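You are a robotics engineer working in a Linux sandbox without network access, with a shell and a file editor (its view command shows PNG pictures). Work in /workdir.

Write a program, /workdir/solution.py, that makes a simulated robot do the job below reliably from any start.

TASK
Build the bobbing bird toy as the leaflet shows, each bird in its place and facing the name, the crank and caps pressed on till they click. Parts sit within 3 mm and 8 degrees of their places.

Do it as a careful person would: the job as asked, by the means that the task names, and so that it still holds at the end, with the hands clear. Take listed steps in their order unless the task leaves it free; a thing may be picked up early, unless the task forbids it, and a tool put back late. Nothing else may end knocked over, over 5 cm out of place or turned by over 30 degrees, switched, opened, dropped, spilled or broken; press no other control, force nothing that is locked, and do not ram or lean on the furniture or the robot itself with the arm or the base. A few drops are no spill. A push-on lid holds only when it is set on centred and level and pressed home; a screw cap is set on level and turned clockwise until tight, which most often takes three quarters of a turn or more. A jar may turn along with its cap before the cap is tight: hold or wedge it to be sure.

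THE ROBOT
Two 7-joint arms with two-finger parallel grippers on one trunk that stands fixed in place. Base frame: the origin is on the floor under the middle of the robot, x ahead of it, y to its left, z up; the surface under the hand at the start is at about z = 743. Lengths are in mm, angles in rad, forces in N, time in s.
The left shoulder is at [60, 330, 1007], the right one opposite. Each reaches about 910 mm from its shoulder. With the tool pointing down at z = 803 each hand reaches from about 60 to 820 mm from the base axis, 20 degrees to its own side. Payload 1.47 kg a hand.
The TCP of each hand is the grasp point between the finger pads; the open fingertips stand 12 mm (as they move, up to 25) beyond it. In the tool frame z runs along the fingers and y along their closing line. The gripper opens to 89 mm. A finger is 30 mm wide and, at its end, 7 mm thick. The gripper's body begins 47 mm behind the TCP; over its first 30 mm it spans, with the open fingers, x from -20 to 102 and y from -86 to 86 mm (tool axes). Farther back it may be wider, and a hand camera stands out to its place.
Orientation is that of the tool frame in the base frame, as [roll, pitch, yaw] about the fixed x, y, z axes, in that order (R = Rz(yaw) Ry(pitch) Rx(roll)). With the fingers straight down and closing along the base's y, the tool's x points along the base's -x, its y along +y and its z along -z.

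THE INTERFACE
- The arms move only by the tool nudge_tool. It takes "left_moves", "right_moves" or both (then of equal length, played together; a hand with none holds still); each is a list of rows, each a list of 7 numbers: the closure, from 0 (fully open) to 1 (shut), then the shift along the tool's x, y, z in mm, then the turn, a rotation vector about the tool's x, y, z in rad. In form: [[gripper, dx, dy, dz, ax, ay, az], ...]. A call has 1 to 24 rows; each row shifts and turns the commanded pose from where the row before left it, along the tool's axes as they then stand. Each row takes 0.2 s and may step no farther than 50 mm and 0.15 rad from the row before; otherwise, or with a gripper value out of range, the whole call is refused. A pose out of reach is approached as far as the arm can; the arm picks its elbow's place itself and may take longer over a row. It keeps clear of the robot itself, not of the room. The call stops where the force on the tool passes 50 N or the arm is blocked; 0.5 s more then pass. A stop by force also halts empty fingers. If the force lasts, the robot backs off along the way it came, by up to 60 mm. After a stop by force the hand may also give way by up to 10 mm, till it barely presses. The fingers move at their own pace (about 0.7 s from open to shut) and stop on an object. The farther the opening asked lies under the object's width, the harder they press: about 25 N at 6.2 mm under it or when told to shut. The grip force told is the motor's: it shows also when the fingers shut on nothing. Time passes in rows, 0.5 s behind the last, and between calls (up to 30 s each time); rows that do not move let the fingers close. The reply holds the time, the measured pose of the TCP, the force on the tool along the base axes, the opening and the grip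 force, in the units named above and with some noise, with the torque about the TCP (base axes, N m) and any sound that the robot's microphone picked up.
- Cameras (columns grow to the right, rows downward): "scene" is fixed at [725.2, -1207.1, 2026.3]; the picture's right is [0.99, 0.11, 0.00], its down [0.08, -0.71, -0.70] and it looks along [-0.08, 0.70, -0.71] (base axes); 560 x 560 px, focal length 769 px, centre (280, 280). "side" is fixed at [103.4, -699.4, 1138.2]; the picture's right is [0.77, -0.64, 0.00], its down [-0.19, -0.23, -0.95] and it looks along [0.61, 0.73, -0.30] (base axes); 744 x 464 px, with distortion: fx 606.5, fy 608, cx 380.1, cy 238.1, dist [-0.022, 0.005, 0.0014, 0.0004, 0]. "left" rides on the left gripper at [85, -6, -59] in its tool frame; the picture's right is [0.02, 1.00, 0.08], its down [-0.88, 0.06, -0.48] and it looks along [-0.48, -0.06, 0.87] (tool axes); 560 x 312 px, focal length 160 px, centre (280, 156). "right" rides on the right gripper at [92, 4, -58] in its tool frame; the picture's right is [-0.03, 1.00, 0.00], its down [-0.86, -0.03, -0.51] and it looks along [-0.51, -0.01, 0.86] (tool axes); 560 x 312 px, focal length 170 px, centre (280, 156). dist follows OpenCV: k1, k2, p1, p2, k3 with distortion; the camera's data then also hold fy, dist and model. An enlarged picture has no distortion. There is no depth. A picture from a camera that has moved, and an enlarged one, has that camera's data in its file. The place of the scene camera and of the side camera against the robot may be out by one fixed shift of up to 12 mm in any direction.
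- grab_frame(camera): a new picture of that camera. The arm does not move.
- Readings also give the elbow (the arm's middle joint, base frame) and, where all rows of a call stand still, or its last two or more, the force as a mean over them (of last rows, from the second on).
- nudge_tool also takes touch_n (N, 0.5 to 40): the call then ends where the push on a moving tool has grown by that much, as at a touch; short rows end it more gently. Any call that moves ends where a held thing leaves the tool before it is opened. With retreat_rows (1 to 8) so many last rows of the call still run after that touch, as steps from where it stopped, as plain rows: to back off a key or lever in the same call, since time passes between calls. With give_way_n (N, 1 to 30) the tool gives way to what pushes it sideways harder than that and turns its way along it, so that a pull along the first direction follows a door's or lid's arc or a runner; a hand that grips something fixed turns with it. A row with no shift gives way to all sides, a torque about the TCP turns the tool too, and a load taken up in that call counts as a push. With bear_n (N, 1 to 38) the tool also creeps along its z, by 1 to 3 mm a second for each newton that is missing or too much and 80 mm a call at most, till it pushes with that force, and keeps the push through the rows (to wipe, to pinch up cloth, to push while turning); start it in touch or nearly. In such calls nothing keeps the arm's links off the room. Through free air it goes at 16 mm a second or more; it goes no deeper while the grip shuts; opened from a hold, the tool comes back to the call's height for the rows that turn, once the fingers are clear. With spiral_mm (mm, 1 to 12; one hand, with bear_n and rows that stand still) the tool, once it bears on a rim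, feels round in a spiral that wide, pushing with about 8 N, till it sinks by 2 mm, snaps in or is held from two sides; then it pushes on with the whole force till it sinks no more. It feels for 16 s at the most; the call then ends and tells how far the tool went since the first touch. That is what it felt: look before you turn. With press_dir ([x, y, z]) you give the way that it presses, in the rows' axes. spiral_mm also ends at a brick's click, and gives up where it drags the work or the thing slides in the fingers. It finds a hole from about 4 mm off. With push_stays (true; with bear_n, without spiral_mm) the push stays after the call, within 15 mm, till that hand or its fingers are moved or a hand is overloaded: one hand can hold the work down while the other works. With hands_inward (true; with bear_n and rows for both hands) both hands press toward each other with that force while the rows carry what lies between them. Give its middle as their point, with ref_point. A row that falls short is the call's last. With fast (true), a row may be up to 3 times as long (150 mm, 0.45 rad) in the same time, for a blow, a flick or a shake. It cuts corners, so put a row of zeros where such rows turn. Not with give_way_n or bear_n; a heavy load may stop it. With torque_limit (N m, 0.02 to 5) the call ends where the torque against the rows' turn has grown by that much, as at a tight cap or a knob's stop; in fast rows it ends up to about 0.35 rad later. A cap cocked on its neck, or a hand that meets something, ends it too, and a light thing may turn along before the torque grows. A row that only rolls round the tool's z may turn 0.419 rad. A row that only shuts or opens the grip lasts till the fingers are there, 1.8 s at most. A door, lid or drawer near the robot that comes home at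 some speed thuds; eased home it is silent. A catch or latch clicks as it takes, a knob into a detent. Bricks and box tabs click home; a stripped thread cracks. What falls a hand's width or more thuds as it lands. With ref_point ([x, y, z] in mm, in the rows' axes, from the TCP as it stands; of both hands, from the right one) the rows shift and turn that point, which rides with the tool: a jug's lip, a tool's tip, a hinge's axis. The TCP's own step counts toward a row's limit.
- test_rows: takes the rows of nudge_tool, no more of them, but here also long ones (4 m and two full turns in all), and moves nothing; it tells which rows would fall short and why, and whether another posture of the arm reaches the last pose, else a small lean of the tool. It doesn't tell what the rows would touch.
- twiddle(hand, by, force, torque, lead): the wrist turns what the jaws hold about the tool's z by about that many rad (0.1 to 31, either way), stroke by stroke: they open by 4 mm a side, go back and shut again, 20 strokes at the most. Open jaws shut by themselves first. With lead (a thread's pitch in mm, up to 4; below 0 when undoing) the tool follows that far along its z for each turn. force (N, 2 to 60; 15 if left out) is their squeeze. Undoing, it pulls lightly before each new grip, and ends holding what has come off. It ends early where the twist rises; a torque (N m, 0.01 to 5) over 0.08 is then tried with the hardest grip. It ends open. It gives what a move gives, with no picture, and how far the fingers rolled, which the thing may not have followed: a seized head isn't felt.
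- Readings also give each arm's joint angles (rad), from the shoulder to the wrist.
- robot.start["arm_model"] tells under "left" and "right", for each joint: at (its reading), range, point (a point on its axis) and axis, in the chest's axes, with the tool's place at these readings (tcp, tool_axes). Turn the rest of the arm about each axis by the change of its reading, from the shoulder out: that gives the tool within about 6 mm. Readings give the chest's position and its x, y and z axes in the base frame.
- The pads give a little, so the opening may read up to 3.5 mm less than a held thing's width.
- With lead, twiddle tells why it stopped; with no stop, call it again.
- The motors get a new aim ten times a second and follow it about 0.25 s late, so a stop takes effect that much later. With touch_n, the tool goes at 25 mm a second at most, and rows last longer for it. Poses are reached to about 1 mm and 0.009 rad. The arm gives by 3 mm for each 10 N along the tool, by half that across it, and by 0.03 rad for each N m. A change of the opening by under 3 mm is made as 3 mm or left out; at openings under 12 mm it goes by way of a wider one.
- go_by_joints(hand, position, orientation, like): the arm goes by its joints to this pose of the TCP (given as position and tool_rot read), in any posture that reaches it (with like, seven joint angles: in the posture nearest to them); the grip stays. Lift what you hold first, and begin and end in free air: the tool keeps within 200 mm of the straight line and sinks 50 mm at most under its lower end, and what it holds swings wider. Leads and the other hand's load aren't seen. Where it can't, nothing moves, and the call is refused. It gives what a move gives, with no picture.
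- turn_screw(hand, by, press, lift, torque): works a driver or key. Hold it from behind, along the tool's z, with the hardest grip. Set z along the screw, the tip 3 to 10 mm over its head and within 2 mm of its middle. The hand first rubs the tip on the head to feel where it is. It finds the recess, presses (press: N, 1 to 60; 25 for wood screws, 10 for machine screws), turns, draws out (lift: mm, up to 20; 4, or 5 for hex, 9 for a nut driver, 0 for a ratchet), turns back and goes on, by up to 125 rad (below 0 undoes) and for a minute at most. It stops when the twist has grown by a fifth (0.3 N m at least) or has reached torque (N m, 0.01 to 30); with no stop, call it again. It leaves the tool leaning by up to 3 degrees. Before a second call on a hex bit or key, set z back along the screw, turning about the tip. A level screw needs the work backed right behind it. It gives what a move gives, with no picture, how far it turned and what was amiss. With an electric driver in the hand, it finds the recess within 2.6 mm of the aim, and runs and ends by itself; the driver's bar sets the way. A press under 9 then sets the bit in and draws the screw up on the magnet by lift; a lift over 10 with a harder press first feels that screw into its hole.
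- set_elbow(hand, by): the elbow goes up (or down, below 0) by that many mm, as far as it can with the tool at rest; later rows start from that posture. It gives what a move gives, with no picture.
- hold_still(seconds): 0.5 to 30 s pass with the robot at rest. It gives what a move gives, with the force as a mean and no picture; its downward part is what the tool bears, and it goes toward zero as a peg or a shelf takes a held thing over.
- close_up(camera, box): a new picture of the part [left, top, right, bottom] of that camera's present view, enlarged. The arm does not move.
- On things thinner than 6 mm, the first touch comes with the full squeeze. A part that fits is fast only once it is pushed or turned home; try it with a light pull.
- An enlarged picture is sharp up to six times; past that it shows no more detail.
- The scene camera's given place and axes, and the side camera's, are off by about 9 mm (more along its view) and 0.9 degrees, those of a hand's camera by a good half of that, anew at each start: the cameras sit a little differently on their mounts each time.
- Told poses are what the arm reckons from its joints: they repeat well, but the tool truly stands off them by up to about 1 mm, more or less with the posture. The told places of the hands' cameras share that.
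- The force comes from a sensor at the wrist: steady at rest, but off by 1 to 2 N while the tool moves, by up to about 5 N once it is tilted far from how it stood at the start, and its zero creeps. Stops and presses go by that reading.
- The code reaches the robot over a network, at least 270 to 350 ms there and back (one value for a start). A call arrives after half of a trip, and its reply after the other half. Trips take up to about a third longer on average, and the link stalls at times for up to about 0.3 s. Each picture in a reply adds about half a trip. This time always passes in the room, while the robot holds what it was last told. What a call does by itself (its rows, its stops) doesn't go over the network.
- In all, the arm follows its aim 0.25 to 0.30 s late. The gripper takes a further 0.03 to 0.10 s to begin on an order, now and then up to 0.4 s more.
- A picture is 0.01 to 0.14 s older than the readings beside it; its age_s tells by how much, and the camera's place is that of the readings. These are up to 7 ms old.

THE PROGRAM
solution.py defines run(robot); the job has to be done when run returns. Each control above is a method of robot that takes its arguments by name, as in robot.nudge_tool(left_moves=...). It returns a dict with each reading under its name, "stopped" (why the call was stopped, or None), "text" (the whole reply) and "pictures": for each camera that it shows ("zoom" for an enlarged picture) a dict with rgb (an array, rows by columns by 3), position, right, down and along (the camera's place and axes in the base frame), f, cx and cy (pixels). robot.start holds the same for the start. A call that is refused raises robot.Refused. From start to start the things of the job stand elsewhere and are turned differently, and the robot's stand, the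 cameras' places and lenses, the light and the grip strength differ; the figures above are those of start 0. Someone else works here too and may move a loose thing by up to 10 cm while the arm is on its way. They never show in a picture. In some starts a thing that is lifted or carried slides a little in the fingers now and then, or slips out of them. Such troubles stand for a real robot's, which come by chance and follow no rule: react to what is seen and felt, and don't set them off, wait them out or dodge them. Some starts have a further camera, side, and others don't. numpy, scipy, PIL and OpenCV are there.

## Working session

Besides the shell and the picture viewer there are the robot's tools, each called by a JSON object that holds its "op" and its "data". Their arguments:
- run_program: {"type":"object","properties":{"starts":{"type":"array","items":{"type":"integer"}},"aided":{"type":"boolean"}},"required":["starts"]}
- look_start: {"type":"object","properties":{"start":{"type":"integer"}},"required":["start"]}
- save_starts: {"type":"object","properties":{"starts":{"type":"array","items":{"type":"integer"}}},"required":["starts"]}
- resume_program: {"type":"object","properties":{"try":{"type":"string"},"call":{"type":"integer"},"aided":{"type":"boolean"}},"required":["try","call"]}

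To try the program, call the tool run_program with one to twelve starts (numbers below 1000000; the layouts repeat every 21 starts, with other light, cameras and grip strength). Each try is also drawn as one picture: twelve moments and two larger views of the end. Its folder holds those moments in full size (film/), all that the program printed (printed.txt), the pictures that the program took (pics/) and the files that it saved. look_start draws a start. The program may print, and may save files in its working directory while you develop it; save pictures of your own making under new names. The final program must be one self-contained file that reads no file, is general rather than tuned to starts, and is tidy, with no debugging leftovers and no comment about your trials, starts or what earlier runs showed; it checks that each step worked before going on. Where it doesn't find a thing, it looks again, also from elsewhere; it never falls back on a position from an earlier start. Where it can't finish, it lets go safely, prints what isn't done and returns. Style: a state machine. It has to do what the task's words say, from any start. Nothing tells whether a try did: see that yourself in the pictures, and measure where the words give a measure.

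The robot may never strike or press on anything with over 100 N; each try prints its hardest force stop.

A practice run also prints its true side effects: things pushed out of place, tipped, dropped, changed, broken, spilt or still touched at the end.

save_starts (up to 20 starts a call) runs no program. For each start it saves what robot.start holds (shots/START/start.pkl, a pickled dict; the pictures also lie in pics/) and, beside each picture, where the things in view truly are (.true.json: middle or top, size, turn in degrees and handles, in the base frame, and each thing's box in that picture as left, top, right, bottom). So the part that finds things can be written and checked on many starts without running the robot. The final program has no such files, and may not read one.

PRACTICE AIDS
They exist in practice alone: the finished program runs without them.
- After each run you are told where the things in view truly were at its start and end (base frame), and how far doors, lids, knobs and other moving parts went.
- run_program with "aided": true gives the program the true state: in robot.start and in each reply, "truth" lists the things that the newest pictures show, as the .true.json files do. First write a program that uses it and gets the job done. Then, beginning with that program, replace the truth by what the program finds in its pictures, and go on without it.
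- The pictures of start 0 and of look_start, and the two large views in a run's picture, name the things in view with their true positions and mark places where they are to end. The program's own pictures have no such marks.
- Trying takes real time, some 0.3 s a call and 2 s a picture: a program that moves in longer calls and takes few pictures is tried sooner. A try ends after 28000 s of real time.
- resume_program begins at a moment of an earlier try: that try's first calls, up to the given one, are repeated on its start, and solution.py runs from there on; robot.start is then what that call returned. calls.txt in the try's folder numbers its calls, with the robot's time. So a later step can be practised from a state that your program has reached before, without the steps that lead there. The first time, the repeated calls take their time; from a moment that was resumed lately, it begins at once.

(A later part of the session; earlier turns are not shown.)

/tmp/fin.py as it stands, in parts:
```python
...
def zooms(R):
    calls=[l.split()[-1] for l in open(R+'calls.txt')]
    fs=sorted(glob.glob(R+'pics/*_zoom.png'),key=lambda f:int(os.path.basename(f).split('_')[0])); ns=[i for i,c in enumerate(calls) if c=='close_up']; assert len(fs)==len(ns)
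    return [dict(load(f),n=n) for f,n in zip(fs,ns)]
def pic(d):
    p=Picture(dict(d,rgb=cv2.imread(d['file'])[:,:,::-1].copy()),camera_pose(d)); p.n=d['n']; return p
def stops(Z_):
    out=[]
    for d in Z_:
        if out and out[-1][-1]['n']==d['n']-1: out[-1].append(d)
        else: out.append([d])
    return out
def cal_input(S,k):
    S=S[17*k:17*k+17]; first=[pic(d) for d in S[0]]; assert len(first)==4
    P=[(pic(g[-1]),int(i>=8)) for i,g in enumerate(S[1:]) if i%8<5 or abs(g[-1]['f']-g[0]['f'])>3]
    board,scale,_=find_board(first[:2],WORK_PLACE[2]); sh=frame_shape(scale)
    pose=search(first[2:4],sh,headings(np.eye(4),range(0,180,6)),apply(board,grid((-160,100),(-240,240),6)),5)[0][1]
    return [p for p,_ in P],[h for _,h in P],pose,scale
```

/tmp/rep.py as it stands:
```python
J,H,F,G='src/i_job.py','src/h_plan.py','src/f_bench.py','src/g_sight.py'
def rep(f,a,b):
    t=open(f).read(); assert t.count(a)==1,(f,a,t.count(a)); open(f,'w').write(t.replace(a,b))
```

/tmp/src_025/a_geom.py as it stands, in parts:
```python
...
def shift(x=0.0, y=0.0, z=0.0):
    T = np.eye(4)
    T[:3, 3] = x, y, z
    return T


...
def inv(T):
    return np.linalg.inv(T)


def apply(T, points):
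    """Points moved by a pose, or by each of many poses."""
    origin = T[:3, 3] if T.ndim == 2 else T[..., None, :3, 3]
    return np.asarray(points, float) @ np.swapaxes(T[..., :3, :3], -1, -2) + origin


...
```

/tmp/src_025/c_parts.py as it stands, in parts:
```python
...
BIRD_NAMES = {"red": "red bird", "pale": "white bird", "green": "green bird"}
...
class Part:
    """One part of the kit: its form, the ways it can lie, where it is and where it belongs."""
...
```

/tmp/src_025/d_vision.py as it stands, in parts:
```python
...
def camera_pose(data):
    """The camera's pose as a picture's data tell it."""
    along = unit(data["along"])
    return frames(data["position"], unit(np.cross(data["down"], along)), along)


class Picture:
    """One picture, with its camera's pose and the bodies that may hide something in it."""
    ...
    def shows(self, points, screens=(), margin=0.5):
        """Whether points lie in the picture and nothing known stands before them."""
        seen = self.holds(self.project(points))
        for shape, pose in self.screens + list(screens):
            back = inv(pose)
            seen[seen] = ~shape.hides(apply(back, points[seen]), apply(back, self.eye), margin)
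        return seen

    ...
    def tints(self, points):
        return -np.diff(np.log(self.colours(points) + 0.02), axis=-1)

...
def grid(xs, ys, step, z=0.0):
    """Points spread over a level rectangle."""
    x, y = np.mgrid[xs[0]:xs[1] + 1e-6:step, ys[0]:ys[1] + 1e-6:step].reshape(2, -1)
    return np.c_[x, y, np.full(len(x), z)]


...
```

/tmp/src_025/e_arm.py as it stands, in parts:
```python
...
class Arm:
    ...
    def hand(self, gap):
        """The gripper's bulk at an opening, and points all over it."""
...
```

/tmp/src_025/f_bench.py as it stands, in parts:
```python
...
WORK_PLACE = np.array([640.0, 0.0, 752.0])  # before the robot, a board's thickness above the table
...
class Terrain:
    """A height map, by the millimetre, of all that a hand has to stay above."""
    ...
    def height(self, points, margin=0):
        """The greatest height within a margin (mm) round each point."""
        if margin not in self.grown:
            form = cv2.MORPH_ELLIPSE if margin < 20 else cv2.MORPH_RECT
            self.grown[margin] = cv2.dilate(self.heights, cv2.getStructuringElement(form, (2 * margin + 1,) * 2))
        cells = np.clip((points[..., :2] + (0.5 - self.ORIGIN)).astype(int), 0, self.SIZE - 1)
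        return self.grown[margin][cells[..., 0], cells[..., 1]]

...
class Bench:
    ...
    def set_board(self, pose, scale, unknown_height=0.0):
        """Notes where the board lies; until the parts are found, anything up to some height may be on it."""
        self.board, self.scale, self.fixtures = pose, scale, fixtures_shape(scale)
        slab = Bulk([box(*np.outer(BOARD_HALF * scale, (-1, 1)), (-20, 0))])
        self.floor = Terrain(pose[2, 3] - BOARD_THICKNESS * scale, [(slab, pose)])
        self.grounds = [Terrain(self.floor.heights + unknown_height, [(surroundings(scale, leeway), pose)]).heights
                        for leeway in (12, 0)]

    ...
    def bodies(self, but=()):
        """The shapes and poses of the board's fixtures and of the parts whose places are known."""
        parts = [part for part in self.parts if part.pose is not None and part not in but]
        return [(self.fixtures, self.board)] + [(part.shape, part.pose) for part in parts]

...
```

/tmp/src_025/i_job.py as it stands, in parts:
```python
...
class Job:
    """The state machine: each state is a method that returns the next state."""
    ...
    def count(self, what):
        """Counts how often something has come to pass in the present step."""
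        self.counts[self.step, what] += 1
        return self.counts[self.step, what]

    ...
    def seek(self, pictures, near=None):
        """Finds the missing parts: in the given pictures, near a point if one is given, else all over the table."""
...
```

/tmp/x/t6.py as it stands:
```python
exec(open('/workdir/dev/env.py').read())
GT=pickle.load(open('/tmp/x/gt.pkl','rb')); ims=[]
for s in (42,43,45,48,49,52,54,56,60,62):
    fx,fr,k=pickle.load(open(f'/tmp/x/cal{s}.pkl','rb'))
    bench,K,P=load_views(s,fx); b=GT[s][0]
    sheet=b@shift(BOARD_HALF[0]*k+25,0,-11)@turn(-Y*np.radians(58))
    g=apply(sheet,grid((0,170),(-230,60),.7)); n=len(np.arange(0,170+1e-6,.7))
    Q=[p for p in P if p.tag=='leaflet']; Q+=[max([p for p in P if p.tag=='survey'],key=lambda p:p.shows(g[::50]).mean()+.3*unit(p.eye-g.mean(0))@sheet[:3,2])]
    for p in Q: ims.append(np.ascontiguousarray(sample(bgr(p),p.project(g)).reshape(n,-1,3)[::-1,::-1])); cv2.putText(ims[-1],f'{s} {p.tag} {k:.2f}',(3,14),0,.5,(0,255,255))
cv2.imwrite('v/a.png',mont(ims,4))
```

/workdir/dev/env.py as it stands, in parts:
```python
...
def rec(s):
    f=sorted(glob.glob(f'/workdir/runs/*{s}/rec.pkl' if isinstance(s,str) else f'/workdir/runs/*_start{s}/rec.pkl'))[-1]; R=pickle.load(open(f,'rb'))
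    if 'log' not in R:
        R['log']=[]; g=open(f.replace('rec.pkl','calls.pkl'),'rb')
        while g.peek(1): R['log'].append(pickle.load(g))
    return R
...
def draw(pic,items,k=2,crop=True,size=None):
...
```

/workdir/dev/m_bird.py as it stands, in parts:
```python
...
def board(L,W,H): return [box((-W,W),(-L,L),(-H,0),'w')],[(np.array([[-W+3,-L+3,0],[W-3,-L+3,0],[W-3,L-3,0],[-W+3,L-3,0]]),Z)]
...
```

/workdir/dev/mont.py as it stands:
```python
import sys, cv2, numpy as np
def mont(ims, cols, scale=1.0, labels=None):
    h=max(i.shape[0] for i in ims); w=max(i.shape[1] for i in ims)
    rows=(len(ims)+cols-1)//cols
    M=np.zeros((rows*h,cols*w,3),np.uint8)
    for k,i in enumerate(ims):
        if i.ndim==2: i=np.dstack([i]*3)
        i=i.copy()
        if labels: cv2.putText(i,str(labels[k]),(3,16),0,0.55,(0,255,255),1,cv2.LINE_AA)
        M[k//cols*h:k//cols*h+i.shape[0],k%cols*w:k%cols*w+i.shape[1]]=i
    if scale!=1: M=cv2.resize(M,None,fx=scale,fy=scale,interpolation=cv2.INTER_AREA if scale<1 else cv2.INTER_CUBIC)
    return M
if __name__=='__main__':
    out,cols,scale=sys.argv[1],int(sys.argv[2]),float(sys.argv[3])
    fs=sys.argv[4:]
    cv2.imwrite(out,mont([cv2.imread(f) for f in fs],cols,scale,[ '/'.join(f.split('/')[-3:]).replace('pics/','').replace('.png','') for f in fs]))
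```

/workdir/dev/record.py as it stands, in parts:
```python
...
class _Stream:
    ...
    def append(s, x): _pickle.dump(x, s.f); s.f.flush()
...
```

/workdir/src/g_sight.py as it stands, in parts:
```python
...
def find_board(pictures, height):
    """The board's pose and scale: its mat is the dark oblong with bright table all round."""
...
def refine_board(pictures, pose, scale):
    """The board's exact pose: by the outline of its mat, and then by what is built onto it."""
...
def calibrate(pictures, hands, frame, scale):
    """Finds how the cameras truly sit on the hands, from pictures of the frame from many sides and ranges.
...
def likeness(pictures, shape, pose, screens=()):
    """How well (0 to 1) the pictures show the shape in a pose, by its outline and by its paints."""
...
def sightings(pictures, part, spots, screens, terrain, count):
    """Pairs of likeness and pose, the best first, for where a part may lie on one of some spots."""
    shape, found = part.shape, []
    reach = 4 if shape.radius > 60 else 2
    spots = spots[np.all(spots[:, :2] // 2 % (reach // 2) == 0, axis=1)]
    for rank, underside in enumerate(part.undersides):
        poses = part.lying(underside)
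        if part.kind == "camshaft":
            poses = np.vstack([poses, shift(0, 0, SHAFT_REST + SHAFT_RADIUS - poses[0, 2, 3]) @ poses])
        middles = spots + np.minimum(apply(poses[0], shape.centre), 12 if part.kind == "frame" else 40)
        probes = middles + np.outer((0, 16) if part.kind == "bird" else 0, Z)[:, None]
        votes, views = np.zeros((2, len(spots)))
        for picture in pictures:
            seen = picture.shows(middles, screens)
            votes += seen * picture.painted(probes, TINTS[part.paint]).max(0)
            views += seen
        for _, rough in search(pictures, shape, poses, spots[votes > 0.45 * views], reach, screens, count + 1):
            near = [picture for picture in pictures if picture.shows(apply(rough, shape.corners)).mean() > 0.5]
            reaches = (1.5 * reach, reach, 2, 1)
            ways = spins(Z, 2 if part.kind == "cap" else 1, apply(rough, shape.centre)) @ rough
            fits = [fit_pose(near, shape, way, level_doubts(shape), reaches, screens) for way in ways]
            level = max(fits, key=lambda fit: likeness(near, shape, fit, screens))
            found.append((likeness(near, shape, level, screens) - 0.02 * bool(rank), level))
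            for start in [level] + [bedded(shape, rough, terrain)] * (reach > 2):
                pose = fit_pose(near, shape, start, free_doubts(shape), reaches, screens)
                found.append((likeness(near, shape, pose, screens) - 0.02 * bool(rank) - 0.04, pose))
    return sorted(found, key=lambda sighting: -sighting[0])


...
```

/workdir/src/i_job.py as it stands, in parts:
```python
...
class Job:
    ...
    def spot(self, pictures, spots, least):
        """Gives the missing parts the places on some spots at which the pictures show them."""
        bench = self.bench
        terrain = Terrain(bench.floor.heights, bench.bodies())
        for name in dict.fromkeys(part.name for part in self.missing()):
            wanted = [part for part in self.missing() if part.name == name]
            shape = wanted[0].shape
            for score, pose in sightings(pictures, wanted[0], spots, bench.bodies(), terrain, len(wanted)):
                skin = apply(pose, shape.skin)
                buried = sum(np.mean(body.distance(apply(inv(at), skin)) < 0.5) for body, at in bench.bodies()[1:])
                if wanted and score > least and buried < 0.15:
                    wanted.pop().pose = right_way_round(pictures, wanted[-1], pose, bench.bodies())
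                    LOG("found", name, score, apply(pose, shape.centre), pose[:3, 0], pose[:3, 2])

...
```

```bash
cd /workdir && for d in runs/021_* runs/024_*; do echo $d; grep -E "leans|askew|final" $d/log.txt | cut -c1-190 | grep -E "leans|askew" | sed -E 's/\[[^][]*\]\)/)/g' | cut -c1-110; done; sed -n '/^class Step/,/^def building/p' src/h_plan.py; sed -n '/^def building/,/^Hold/p' src/h_plan.py | head -40
```

```text
runs/021_start128
[381] leans ('red bird', [1.2, 2.4], ) ('white bird', [0.4, 2.0], ) ('green bird', [-0.3, -1.4], )
[404] leans ('red bird', [0.7, 0.4], ) ('white bird', [0.5, 2.2], ) ('green bird', [0.2, -1.7], )
[427] leans ('red bird', [0.5, -1.3], ) ('white bird', [0.4, 0.7], ) ('green bird', [0.0, -1.7], )
runs/021_start129
[353] leans ('red bird', [-0.5, 2.5], ) ('white bird', [-0.4, 2.2], ) ('green bird', [-0.7, 0.0], )
[378] leans ('red bird', [0.4, -2.1], ) ('white bird', [-0.1, 2.1], ) ('green bird', [-0.5, -0.3], )
[401] leans ('red bird', [-0.3, -1.8], ) ('white bird', [-0.6, 1.6], ) ('green bird', [-0.8, -0.6], )
runs/021_start132
[388] leans ('red bird', [0.3, -0.7], ) ('white bird', [-0.1, 1.8], ) ('green bird', [0.0, -1.6], )
runs/021_start136
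[362] leans ('red bird', [-0.3, 2.1], ) ('white bird', [0.5, 2.1], ) ('green bird', [0.2, -0.2], )
[386] leans ('red bird', [0.2, -1.4], ) ('white bird', [0.6, 1.4], ) ('green bird', [0.1, -1.7], )
runs/021_start137
[378] leans ('red bird', [0.3, 1.8], ) ('white bird', [0.4, 1.7], ) ('green bird', [0.5, -2.1], )
[402] leans ('red bird', [0.8, 1.3], ) ('white bird', [0.7, 1.6], ) ('green bird', [0.6, -1.3], )
runs/021_start140
[308] leans ('red bird', [0.2, 1.7], ) ('white bird', [-0.1, 1.8], ) ('green bird', [0.0, -1.0], )
runs/021_start141
[378] leans ('red bird', [-0.4, 1.5], ) ('white bird', [1.1, 0.2], ) ('green bird', [-0.4, -0.5], )
runs/021_start145
[374] leans ('red bird', [-1.2, -1.7], ) ('white bird', [-1.3, -1.5], ) ('green bird', [-1.3, -2.1], )
[398] leans ('red bird', [1.2, 1.4], ) ('white bird', [-0.4, -1.5], ) ('green bird', [-0.6, -2.1], )
[422] leans ('red bird', [-0.8, 1.5], ) ('white bird', [-0.9, 0.2], ) ('green bird', [-0.4, -0.1], )
runs/024_start147
[389] leans ('red bird', 2.4, ) ('white bird', 1.7, ) ('green bird', 1.1, )
[398] askew red bird 0.79 0.07 right [  -0.02   -1.      0.      0.04   -0.     -1.    612.21 -152.5   905.31]
[420] leans ('red bird', 1.9, ) ('white bird', 0.9, ) ('green bird', 2.4, )
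[426] askew green bird 0.81 0.08 right [ -0.02  -1.     0.    -0.03  -0.    -1.   620.07 -56.21 899.67]
[450] leans ('red bird', 1.2, ) ('white bird', 1.4, ) ('green bird', 0.9, )
runs/024_start151
[322] leans ('red bird', 2.1, ) ('white bird', 1.8, ) ('green bird', 0.6, )
[328] askew crank 0.77 2.21 right [  -0.99    0.03   -0.11    0.11    0.17   -0.98  544.55 -162.52  803.63]
[353] leans ('red bird', 2.1, ) ('white bird', 1.0, ) ('green bird', 2.2, )
[360] askew green bird 0.74 0.06 right [  0.03   1.    -0.     0.04  -0.    -1.   544.46 -95.24 897.67]
[382] leans ('red bird', 1.5, ) ('white bird', 1.2, ) ('green bird', 1.2, )
runs/024_start152
[338] leans ('red bird', 1.3, ) ('white bird', 2.0, ) ('green bird', 1.2, )
runs/024_start154
[356] leans ('red bird', 2.7, ) ('white bird', 2.2, ) ('green bird', 1.1, )
[363] askew red bird 0.9 0.34 left [ -0.02  -1.     0.     0.13  -0.    -0.99 647.33  73.88 910.64]
[385] leans ('red bird', 0.9, ) ('white bird', 2.3, ) ('green bird', 1.3, )
[391] askew white bird 0.78 0.35 left [  0.02   1.     0.     0.13  -0.    -0.99 644.52  24.44 906.02]
[416] leans ('red bird', 1.6, ) ('white bird', 1.0, ) ('green bird', 2.3, )
[422] askew green bird 0.78 0.38 right [  0.03   1.    -0.     0.21  -0.01  -0.98 637.74 -25.04 905.73]
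[448] leans ('red bird', 1.7, ) ('white bird', 1.4, ) ('green bird', 0.8, )
runs/024_start155
runs/024_start158
[487] leans ('red bird', 2.7, ) ('white bird', 2.4, ) ('green bird', 2.4, )
[493] askew red bird 0.91 0.08 right [   0.46    0.89   -0.01    0.04   -0.03   -1.    600.72 -169.41  906.95]
[518] leans ('red bird', 1.9, ) ('white bird', 2.4, ) ('green bird', 2.7, )
[524] askew white bird 0.81 0.09 right [   0.45    0.89   -0.01    0.04   -0.03   -1.    622.69 -126.54  903.3
[549] leans ('red bird', 2.4, ) ('white bird', 0.5, ) ('green bird', 2.6, )
[554] askew red bird 0.8 0.09 right [   0.46    0.89   -0.     -0.03    0.01   -1.    605.69 -173.51  907.36]
[576] leans ('red bird', 0.7, ) ('white bird', 0.9, ) ('green bird', 2.8, )
[581] askew green bird 0.94 0.25 right [  0.48   0.88  -0.    -0.04   0.01  -1.   650.93 -85.46 902.43]
[604] leans ('red bird', 2.3, ) ('white bird', 1.8, ) ('green bird', 0.9, )
[610] askew red bird 0.75 0.07 right [   0.46    0.89    0.      0.04   -0.02   -1.    599.63 -170.08  908.45]
[633] leans ('red bird', 1.5, ) ('white bird', 1.7, ) ('green bird', 1.4, )
runs/024_start159
[380] leans ('red bird', 2.6, ) ('white bird', 1.1, ) ('green bird', 1.2, )
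[385] askew crank 1.23 1.09 left [  0.99   0.     0.17   0.17  -0.17  -0.97 647.96 131.95 823.79]
[410] leans ('red bird', 2.5, ) ('white bird', 2.3, ) ('green bird', 2.2, )
[415] askew red bird 0.83 0.36 right [  0.01  -1.     0.     0.21   0.    -0.98 646.57 -35.42 915.4 ]
[439] leans ('red bird', 2.0, ) ('white bird', 0.7, ) ('green bird', 2.0, )
runs/024_start160
[367] leans ('red bird', 2.3, ) ('white bird', 2.2, ) ('green bird', 1.6, )
[372] askew red bird 0.78 0.33 left [ -0.04   1.     0.01   0.05   0.01  -1.   635.33  45.06 899.5 ]
[397] leans ('red bird', 1.5, ) ('white bird', 2.0, ) ('green bird', 2.1, )
[402] askew green bird 0.71 0.38 right [  0.07  -1.     0.01   0.04  -0.    -1.   641.65 -50.2  895.75]
[424] leans ('red bird', 1.6, ) ('white bird', 1.9, ) ('green bird', 0.5, )
class Step:
    """One part's place in the toy: its pose on the frame, the way and the depth it goes in, and what takes it."""

    def __init__(self, name, frame, place, depth, host=None):
        self.name, self.frame, self.place, self.depth, self.host = name, frame, place, depth, host
        self.way, self.standoff = (-X, 8) if name == "crank" else (-Z, 20)
        self.slack = [2, 2, 0.3] + ([0.05] * 3 if name == "rod" or "bird" in name else [0.002, 0.002, 0.05])
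        self.play = 7 if name == "rod" else 3  # how far short of its place a part is in all the same
        self.overrun = -1 if "bird" in name else 3  # a push on a bird would turn the cams and tilt the other rods
        self.part, self.loose = None, name in ("crank", "cap")
        self.askew = 0.0           # what share of its allowance the part takes up in the finished toy
        self.righting = np.eye(4)  # the motion that mends that, in the part's axes

    @property
    def seat(self):
        return self.frame.pose @ self.place

    @property
    def inward(self):
        return self.frame.pose[:3, :3] @ self.way

    @property
    def mouth(self):
        return self.before(self.seat, 0)[:3, 3]

    def before(self, pose, by):
        """A seated pose drawn back till the part is so many mm before the mouth."""
        return shift(*-self.inward * (self.depth + by)) @ pose

    def holds(self, part):
        """Whether a part sits in this place."""
        if part.name != self.name or part.pose is None:
            return False
        off = inv(nearest_twin(part, self.seat, part.pose)) @ part.pose
        mark = part.shape.centre * (part.kind != "bird")
        spin = angle_between(off[:3, 2], Z) if part.kind in ("camshaft", "crank", "cap") else norm(rotvec(off))
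        return norm(apply(off, mark) - mark) < MOST_ASIDE and spin < MOST_TURNED


def building_steps(frame, bird_order, scale):
def building_steps(frame, bird_order, scale):
    """The leaflet's steps, in their order."""
    def step(name, place, depth, host=None):
        lie = frames(0.0, Y, X) if name in ("camshaft", "crank") else np.eye(4)
        return Step(name, frame, shift(*np.multiply(place, scale)) @ lie, depth * scale, host)

    deck_top = DECK_Z + DECK_HEIGHT
    shaft = step("camshaft", (0, 0, SHAFT_Z), POST_TOP - SHAFT_Z + SHAFT_RADIUS)
    crank = step("crank", (SHOULDER, 0, SHAFT_Z), STUB_END - SHOULDER)
    deck = step("deck", (0, 0, DECK_Z), PIN_TOP - DECK_Z)
    caps = [step("cap", (x, PIN_Y, CAP_Z), PIN_TOP - CAP_Z) for x in (-PIN_X, PIN_X)]
    rods, birds = [], []
    for x, phase, paint in zip((-CAM_PITCH, 0, CAM_PITCH), CAM_PHASES, bird_order):
        foot = ROD_Z + CAM_THROW * np.sin(phase)
        rods.append(step("rod", (x, 0, foot), deck_top - foot, deck))
        birds.append(step(BIRD_NAMES[paint], (x, 0, foot + ROD_LENGTH - SOCKET_DEPTH), SOCKET_DEPTH, rods[-1]))
    return [shaft, crank, deck, *caps, *rods, *birds]


def nearest_twin(part, pose, like):
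    """Of the poses in which a part looks just as in a given one, that which is turned most like another."""
    twins = pose @ part.twins
    return twins[np.argmin(norm(rotvec(inv(like) @ twins)))]


def ways_to_hold(part, scale):
    """Tool poses in the part's axes, with the widths held and what each way costs.

    A line is a middle, a closing direction, a width and a cost. A pad place tells where on the pads that
    middle comes: how far from their centre line, how far from their tips, and the cost.
    """
    round_about = spins(Z, 24)[:, :3, 0]
    corners = [(side * 11, 4, 0.5) for side in (-1, 1)]
    if part.kind == "frame":
        lines = [((x, 0, POST_TOP - 6), line, 2 * POST_HALF, 0) for x in (-PIN_X, PIN_X) for line in (Y, -Y)]
        pads = [(0, 6, 0)]
    elif part.kind == "camshaft":
        lines = [((CAM_THROW * np.cos(phase), CAM_THROW * np.sin(phase), z), line, 2 * CAM_RADIUS, abs(z) / 25)
                 for z, phase in zip((-CAM_PITCH, 0, CAM_PITCH), CAM_PHASES) for line in round_about]
        pads = [(0, 10, 0), (0, 6, 0.2)]
```

```bash
cd /workdir && python dev/mont.py /tmp/m163.png 3 0.8 runs/025_start163/pics/{201,208,209,275,280,281,283,284,294}_zoom.png
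```

```text
(no output)
```

View /tmp/m163.png

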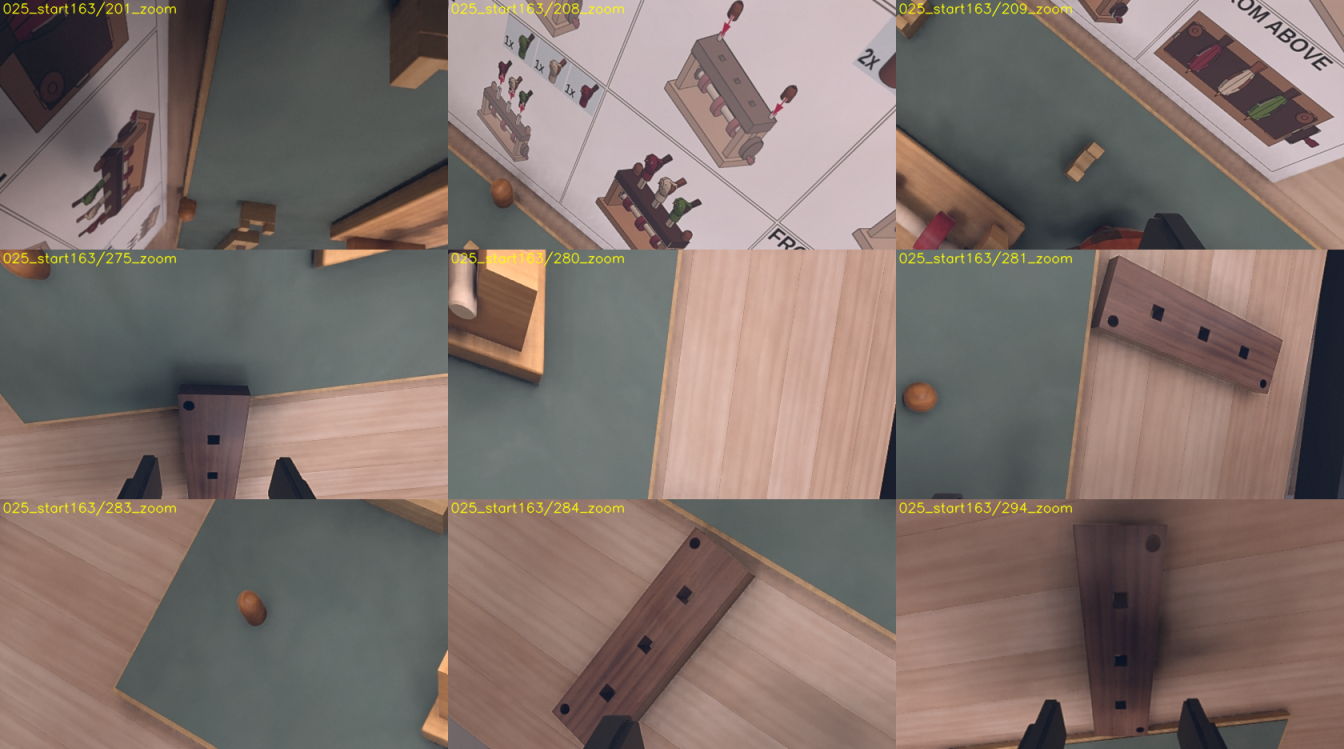

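```bash
cd /workdir && cat >> /tmp/fin.py <<'EOF'
def join(g):
    w=sum(abs(d['cy']-g[0]['cy'])<5 for d in g)
    d={**g[0],'rgb':np.vstack([np.hstack([cv2.imread(x['file'])[:,:,::-1] for x in g[k:k+w]]) for k in range(0,len(g),w)])}
    return Picture(d,camera_pose(d))
def job_after_calibration(R):
    S=stops(zooms(R)); k=open(R+'printed.txt').read().count("looking:")
    st=dict(rec('024_start160')['start']); job=Job(type('Rb',(),{'start':st,'Refused':KeyError})); b=job.bench
    P,Hs,pose,scale=cal_input(S,k); board=find_board([pic(d) for d in S[17*k][:2]],WORK_PLACE[2])[0]
    fixes,pose,scale,found=calibrate(P,Hs,pose,scale)
    mat=apply(board,grid((-130,130),(-330,330),10)); job.survey=[]
    def prep(g,h):
        p=join(g); p.pose=p.pose@fixes[h]; a=b.arms[h]; p.screens=[(a.hand(88)[0],p.pose@inv(a.mount))]; p.mat_tint=a.mat_tint; return p
    for h in (0,1):
        sv=[prep([d for d in g if abs(d['f']-g[0]['f'])<3],h) for g in S[17*k+6+8*h:17*k+9+8*h]]
        b.arms[h].mat_tint=np.median(np.vstack([p.tints(mat[p.shows(mat)]) for p in sv]),axis=0)
        for p in sv: p.mat_tint=b.arms[h].mat_tint
        job.survey+=sv
    for p,h in zip(P,Hs): p.pose=p.pose@fixes[h]
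    b.set_board(refine_board(job.survey+P,shift(0,0,pose[2,3]-board[2,3])@board,scale),scale)
    job.frame=Part('frame',scale); job.frame.pose=pose
    b.parts=[job.frame,Part('deck',scale),Part('camshaft',scale)]+[Part('bird',scale,p) for p in BIRD_NAMES]+[Part(k,scale) for k in("crank","rod","rod","rod","cap","cap")]
    job.prep=prep; job.S=S
    return job
EOF
cat > /tmp/t10.py <<'EOF'
exec(open('/tmp/fin.py').read())
job=job_after_calibration('/workdir/runs/025_start163/'); b=job.bench
_s=sightings
def sightings(pics,part,*a):
    r=_s(pics,part,*a)
    if part.kind=='deck':
        for sc,q in r[:6]: print('   deck %.2f'%sc,apply(inv(b.board)@q,part.shape.centre),apply(q,part.shape.centre),q[:3,0],q[:3,2])
    return r
def stop(): raise Trouble
job.look_all_over=stop
with suppress(Trouble): job.seek(job.survey)
ims=[draw(p,[(q.shape,q.pose) for q in b.parts[1:2] if q.pose is not None],1,False,(640,480)) for p in job.survey]
out=np.zeros((960,1920,3),np.uint8)
for k,im in enumerate(ims): out[k//3*480:k//3*480+im.shape[0],k%3*640:k%3*640+im.shape[1]]=im
cv2.imwrite('/tmp/s163.png',out)
EOF
python /tmp/t10.py
```

```text
   deck 0.53 [-157.03  178.47   11.87] [498.21 228.09 755.82] [ 0.96 -0.28  0.06] [-0.07 -0.02  1.  ]
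   deck 0.52 [-156.96  178.34   11.72] [498.27 227.96 755.66] [ 0.96 -0.28  0.06] [-0.07 -0.02  1.  ]
   deck 0.49 [-157.15  176.53    8.81] [497.95 226.17 752.76] [ 0.95 -0.32  0.  ] [-0. -0.  1.]
   deck 0.49 [-117.92  169.51   13.97] [536.56 216.32 757.91] [-0.96  0.25 -0.11] [-0.11  0.01  0.99]
   deck 0.49 [-117.92  169.51   13.97] [536.57 216.32 757.91] [-0.96  0.25 -0.11] [-0.11  0.01  0.99]
   deck 0.40 [-119.13  167.35    8.81] [535.2  214.25 752.76] [-0.95  0.31 -0.  ] [-0. -0.  1.]
found camshaft 0.89 [732.19  28.36 767.94] [ 1.   -0.07  0.  ] [-0.07 -1.    0.  ]
found red bird 0.85 [ 687.08 -103.15  769.03] [0.66 0.75 0.  ] [-0.  0.  1.]
found white bird 0.87 [ 637.26 -279.15  769.03] [ 0.13 -0.99  0.  ] [0. 0. 1.]
found green bird 0.77 [ 703.43 -187.91  769.03] [-0.92 -0.38 -0.  ] [-0. -0.  1.]
found crank 0.86 [ 555.34 -169.68  763.82] [ 1.   -0.06  0.  ] [-0.06 -1.   -0.  ]
found rod 0.88 [731.41 228.16 773.87] [ 1.   -0.02  0.  ] [-0. -0.  1.]
found rod 0.88 [738.5  328.02 773.87] [1.   0.01 0.  ] [-0. -0.  1.]
found rod 0.87 [734.91 278.18 773.87] [0.18 0.98 0.  ] [-0. -0.  1.]
found cap 0.98 [611.81 314.59 753.83] [-0.99  0.12 -0.  ] [-0. -0.  1.]
found cap 0.93 [803.78 133.98 753.83] [-1.   -0.06 -0.  ] [-0.  0.  1.]
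   deck 0.86 [-166.96  178.3     7.69] [488.29 228.64 751.64] [ 0.96 -0.25  0.11] [-0.12  0.01  0.99]
   deck 0.86 [-166.93  178.33    7.77] [488.32 228.67 751.71] [ 0.96 -0.24  0.11] [-0.12  0.01  0.99]
   deck 0.80 [-166.98  178.31    7.7 ] [488.27 228.65 751.65] [-0.96  0.25 -0.11] [-0.12  0.01  0.99]
   deck 0.58 [163.54 -99.06  23.16] [797.81 -71.96 767.1 ] [ 0.07  1.   -0.01] [ 0.99 -0.07  0.1 ]
   deck 0.50 [-178.91  174.33   -2.97] [476.09 225.55 740.97] [-0.95  0.32 -0.  ] [0. 0. 1.]
   deck 0.43 [ 167.5  -132.78   15.99] [ 799.31 -105.87  759.93] [ 0.07  1.   -0.  ] [ 1.   -0.07 -0.  ]
found deck 0.86 [488.29 228.64 751.64] [ 0.96 -0.25  0.11] [-0.12  0.01  0.99]
```

View /tmp/s163.png

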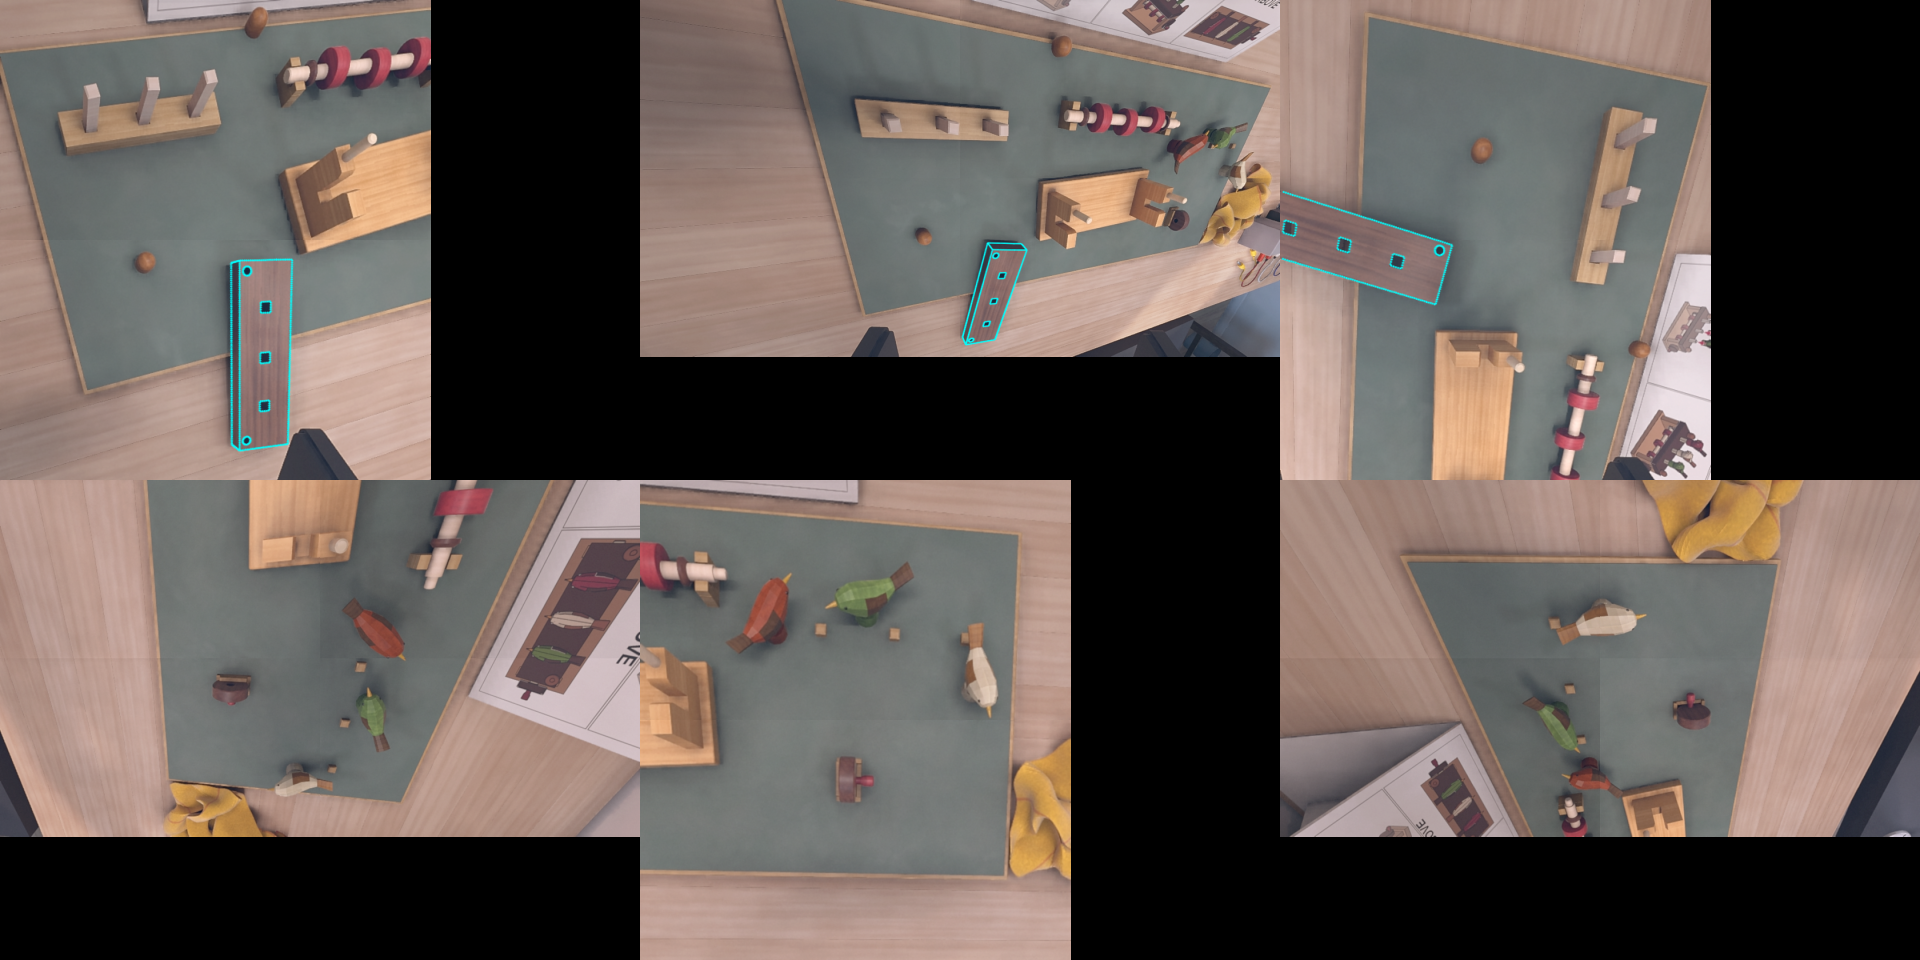

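```bash
cd /workdir && cat > /tmp/t11.py <<'EOF'
exec(open('/tmp/fin.py').read())
job=job_after_calibration('/workdir/runs/025_start163/'); b=job.bench; part=b.parts[1]; P=job.survey
terrain=Terrain(b.floor.heights,b.bodies())
res=[]
for y in range(-150,-60,12):
  for x0 in (130,150,164):
    spots=apply(b.board,grid((x0,x0+14),(y,y+12),1)); spots[:,:2]=spots[:,:2]//2*2; spots=np.unique(spots,axis=0); spots[:,2]=b.floor.height(spots)
    res+=sightings(P,part,spots,b.bodies(),terrain,0)
for sc,q in sorted(res,key=lambda r:-r[0])[:8]:
    print('%.2f'%sc,apply(inv(b.board)@q,part.shape.centre),q[:3,0],q[:3,2],np.array([p.shows(apply(q,part.shape.corners)).mean() for p in P]),np.array([likeness([p],part.shape,q,b.bodies()) for p in P]))
print([ (g[0]['n'],len(g)) for g in job.S[30:38]])
EOF
python /tmp/t11.py; sed -n 112,135p runs/025_start163/calls.txt | tr '\n' ';'
```

```text
0.80 [166.05 -78.59  -3.65] [ 0.08  1.   -0.02] [-0.99  0.07 -0.15] [0.38 1.   0.5  0.5  0.38 0.62] [0.05 0.86 0.06 0.04 0.16 0.16]
0.62 [162.85 -49.47  26.72] [ 0.07  1.   -0.02] [ 0.99 -0.07  0.1 ] [0.25 1.   0.5  0.5  0.25 0.5 ] [0.75 0.68 0.33 0.39 0.38 0.13]
0.62 [162.86 -56.21  26.7 ] [ 0.07  1.   -0.02] [ 0.99 -0.07  0.1 ] [0.25 1.   0.5  0.5  0.25 0.5 ] [0.73 0.68 0.33 0.37 0.43 0.12]
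0.61 [163.18 -64.01  25.08] [ 0.08  1.   -0.02] [ 0.99 -0.07  0.1 ] [0.25 1.   0.5  0.5  0.25 0.5 ] [0.38 0.67 0.23 0.35 0.58 0.15]
0.61 [162.22 -60.89  30.2 ] [ 0.08  1.   -0.04] [-0.99  0.07 -0.1 ] [0.25 1.   0.5  0.5  0.25 0.5 ] [0.63 0.67 0.39 0.23 0.34 0.36]
0.61 [163.26 -71.7   24.71] [ 0.08  1.   -0.03] [ 0.99 -0.07  0.1 ] [0.25 1.   0.5  0.5  0.25 0.5 ] [0.28 0.67 0.17 0.33 0.59 0.18]
0.60 [162.16 -67.71  30.56] [ 0.08  1.   -0.05] [-0.99  0.07 -0.1 ] [0.25 1.   0.5  0.5  0.25 0.5 ] [0.63 0.66 0.37 0.24 0.3  0.39]
0.60 [162.82 -72.53  27.01] [ 0.07  1.   -0.02] [ 0.99 -0.07  0.1 ] [0.25 1.   0.5  0.5  0.25 0.5 ] [0.78 0.66 0.34 0.39 0.45 0.13]
[(100, 1), (102, 5), (108, 2), (111, 4), (118, 1), (122, 1), (124, 2), (132, 2)]
112 154.0 s close_up;113 154.5 s close_up;114 154.9 s close_up;115 155.4 s close_up;116 158.3 s go_by_joints;117 190.8 s nudge_tool;118 193.5 s go_by_joints;119 193.8 s close_up;120 197.9 s nudge_tool;121 199.6 s nudge_tool;122 201.7 s nudge_tool;123 202.0 s close_up;124 204.6 s go_by_joints;125 204.9 s close_up;126 205.4 s close_up;127 208.8 s nudge_tool;128 210.1 s nudge_tool;129 214.2 s nudge_tool;130 215.3 s nudge_tool;131 216.8 s nudge_tool;132 219.0 s nudge_tool;133 219.3 s close_up;134 219.8 s close_up;135 224.0 s go_by_joints;
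```

```bash
cd /workdir && python - <<'EOF'
exec(open('/tmp/rep.py').read())
rep(G,"found.append((likeness(near, shape, level, screens) - 0.02","found.append((likeness(pictures, shape, level, screens) - 0.02")
rep(G,"found.append((likeness(near, shape, pose, screens) - 0.02","found.append((likeness(pictures, shape, pose, screens) - 0.02")
rep(J,"""                if wanted and score > least and buried < 0.15:
""","""                buried += np.mean(skin[:, 2] < bench.floor.height(skin) - 5)
                if wanted and score > least and buried < 0.15:
""")
EOF
python /tmp/t11.py | head -4; OMP_NUM_THREADS=1 python /tmp/t6.py new > /tmp/new3.txt 2>&1; sort /tmp/new3.txt
```

```text
0.49 [ 159.91 -154.16   30.25] [0.07 1.   0.  ] [-0.99  0.07 -0.15] [0.12 0.88 0.12 1.   0.5  0.75] [0.4  0.5  0.04 0.47 0.28 0.28]
0.49 [ 162.03 -103.68   24.33] [ 0.07  1.   -0.  ] [-0.99  0.07 -0.13] [0.12 1.   0.5  0.5  0.25 0.5 ] [0.12 0.63 0.19 0.24 0.37 0.53]
0.49 [ 159.25 -127.85   32.38] [ 0.07  1.   -0.01] [-0.99  0.07 -0.15] [0.12 1.   0.25 0.5  0.38 0.62] [0.49 0.4  0.28 0.44 0.62 0.22]
0.49 [ 159.25 -127.85   32.38] [ 0.07  1.   -0.01] [-0.99  0.07 -0.15] [0.12 1.   0.25 0.5  0.38 0.62] [0.49 0.4  0.28 0.44 0.62 0.22]
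Still running in the background as job /tmp/bash_jobs.1000/25b1e082ed31 (pid 19376).
```

```bash
cd /workdir && sort /tmp/new3.txt
```

```text
014_start44 lowest green bird 0.81 | false deck 0.53 | leaflet 0.50 wrong 0.07 []
015_start34 lowest green bird 0.76 | false red bird 0.54 | leaflet 0.00 wrong 0.00 []
015_start36 lowest rod 0.77 | false red bird 0.60 | leaflet 0.99 wrong 0.00 []
015_start38 lowest camshaft 0.54 | false deck 0.51 | leaflet 1.00 wrong 0.03 ['camshaft?']
016_start32 lowest rod 0.82 | false rod 0.57 | leaflet 0.51 wrong 0.00 []
016_start37 lowest camshaft 0.83 | false rod 0.67 | leaflet 1.00 wrong 0.00 []
016_start39 lowest rod 0.74 | false red bird 0.60 | leaflet 1.00 wrong 0.00 []
016_start40 lowest red bird 0.74 | false camshaft 0.53 | leaflet 1.00 wrong 0.01 []
016_start41 lowest deck 0.80 | false rod 0.56 | leaflet 0.99 wrong 0.07 []
016_start47 lowest rod 0.79 | false deck 0.52 | leaflet 0.00 wrong 0.07 []
016_start70 lowest camshaft 0.82 | false rod 0.63 | leaflet 0.99 wrong 0.00 []
017_start100 lowest deck 0.80 | false rod 0.80 | leaflet 0.96 wrong 0.00 []
017_start84 lowest rod 0.84 | false cap 0.65 | leaflet 0.75 wrong 0.09 []
017_start88 lowest rod 0.79 | false rod 0.57 | leaflet 1.00 wrong 0.00 []
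017_start89 lowest rod 0.80 | false red bird 0.58 | leaflet 0.97 wrong 0.00 []
017_start91 lowest green bird 0.81 | false camshaft 0.53 | leaflet 1.00 wrong 0.00 []
017_start94 lowest green bird 0.84 | false rod 0.61 | leaflet 0.73 wrong 0.04 []
017_start95 lowest crank 0.82 | false rod 0.70 | leaflet 0.99 wrong 0.00 []
017_start97 lowest camshaft 0.42 | false rod 0.58 | leaflet 0.99 wrong 0.00 []
017_start99 lowest rod 0.83 | false red bird 0.61 | leaflet 0.97 wrong 0.00 []
021_start128 lowest white bird 0.81 | false rod 0.57 | leaflet 0.00 wrong 0.00 []
021_start129 lowest rod 0.80 | false rod 0.71 | leaflet 1.00 wrong 0.06 []
021_start132 lowest green bird 0.78 | false cap 0.65 | leaflet 1.00 wrong 0.01 ['deck?']
021_start136 lowest rod 0.81 | false camshaft 0.54 | leaflet 0.93 wrong 0.00 []
021_start137 lowest camshaft 0.76 | false cap 0.62 | leaflet 1.00 wrong 0.00 []
021_start140 lowest rod 0.73 | false rod 0.60 | leaflet 0.97 wrong 0.00 []
021_start141 lowest rod 0.81 | false rod 0.55 | leaflet 0.98 wrong 0.00 []
021_start145 lowest rod 0.80 | false red bird 0.55 | leaflet 1.00 wrong 0.05 []
024_start147 lowest green bird 0.80 | false deck 0.60 | leaflet 0.00 wrong 0.00 []
024_start151 lowest green bird 0.81 | false rod 0.53 | leaflet 0.48 wrong 0.00 []
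024_start152 lowest green bird 0.85 | false rod 0.61 | leaflet 0.15 wrong 0.00 []
024_start154 lowest camshaft 0.79 | false rod 0.55 | leaflet 0.99 wrong 0.00 []
024_start155 lowest rod 0.75 | false rod 0.70 | leaflet 1.00 wrong 0.11 []
024_start158 lowest rod 0.81 | false rod 0.57 | leaflet 0.99 wrong 0.00 []
024_start159 lowest green bird 0.81 | false red bird 0.59 | leaflet 1.00 wrong 0.00 []
024_start160 lowest camshaft 0.40 | false rod 0.58 | leaflet 0.98 wrong 0.00 ['camshaft?', 'green bird?']
```

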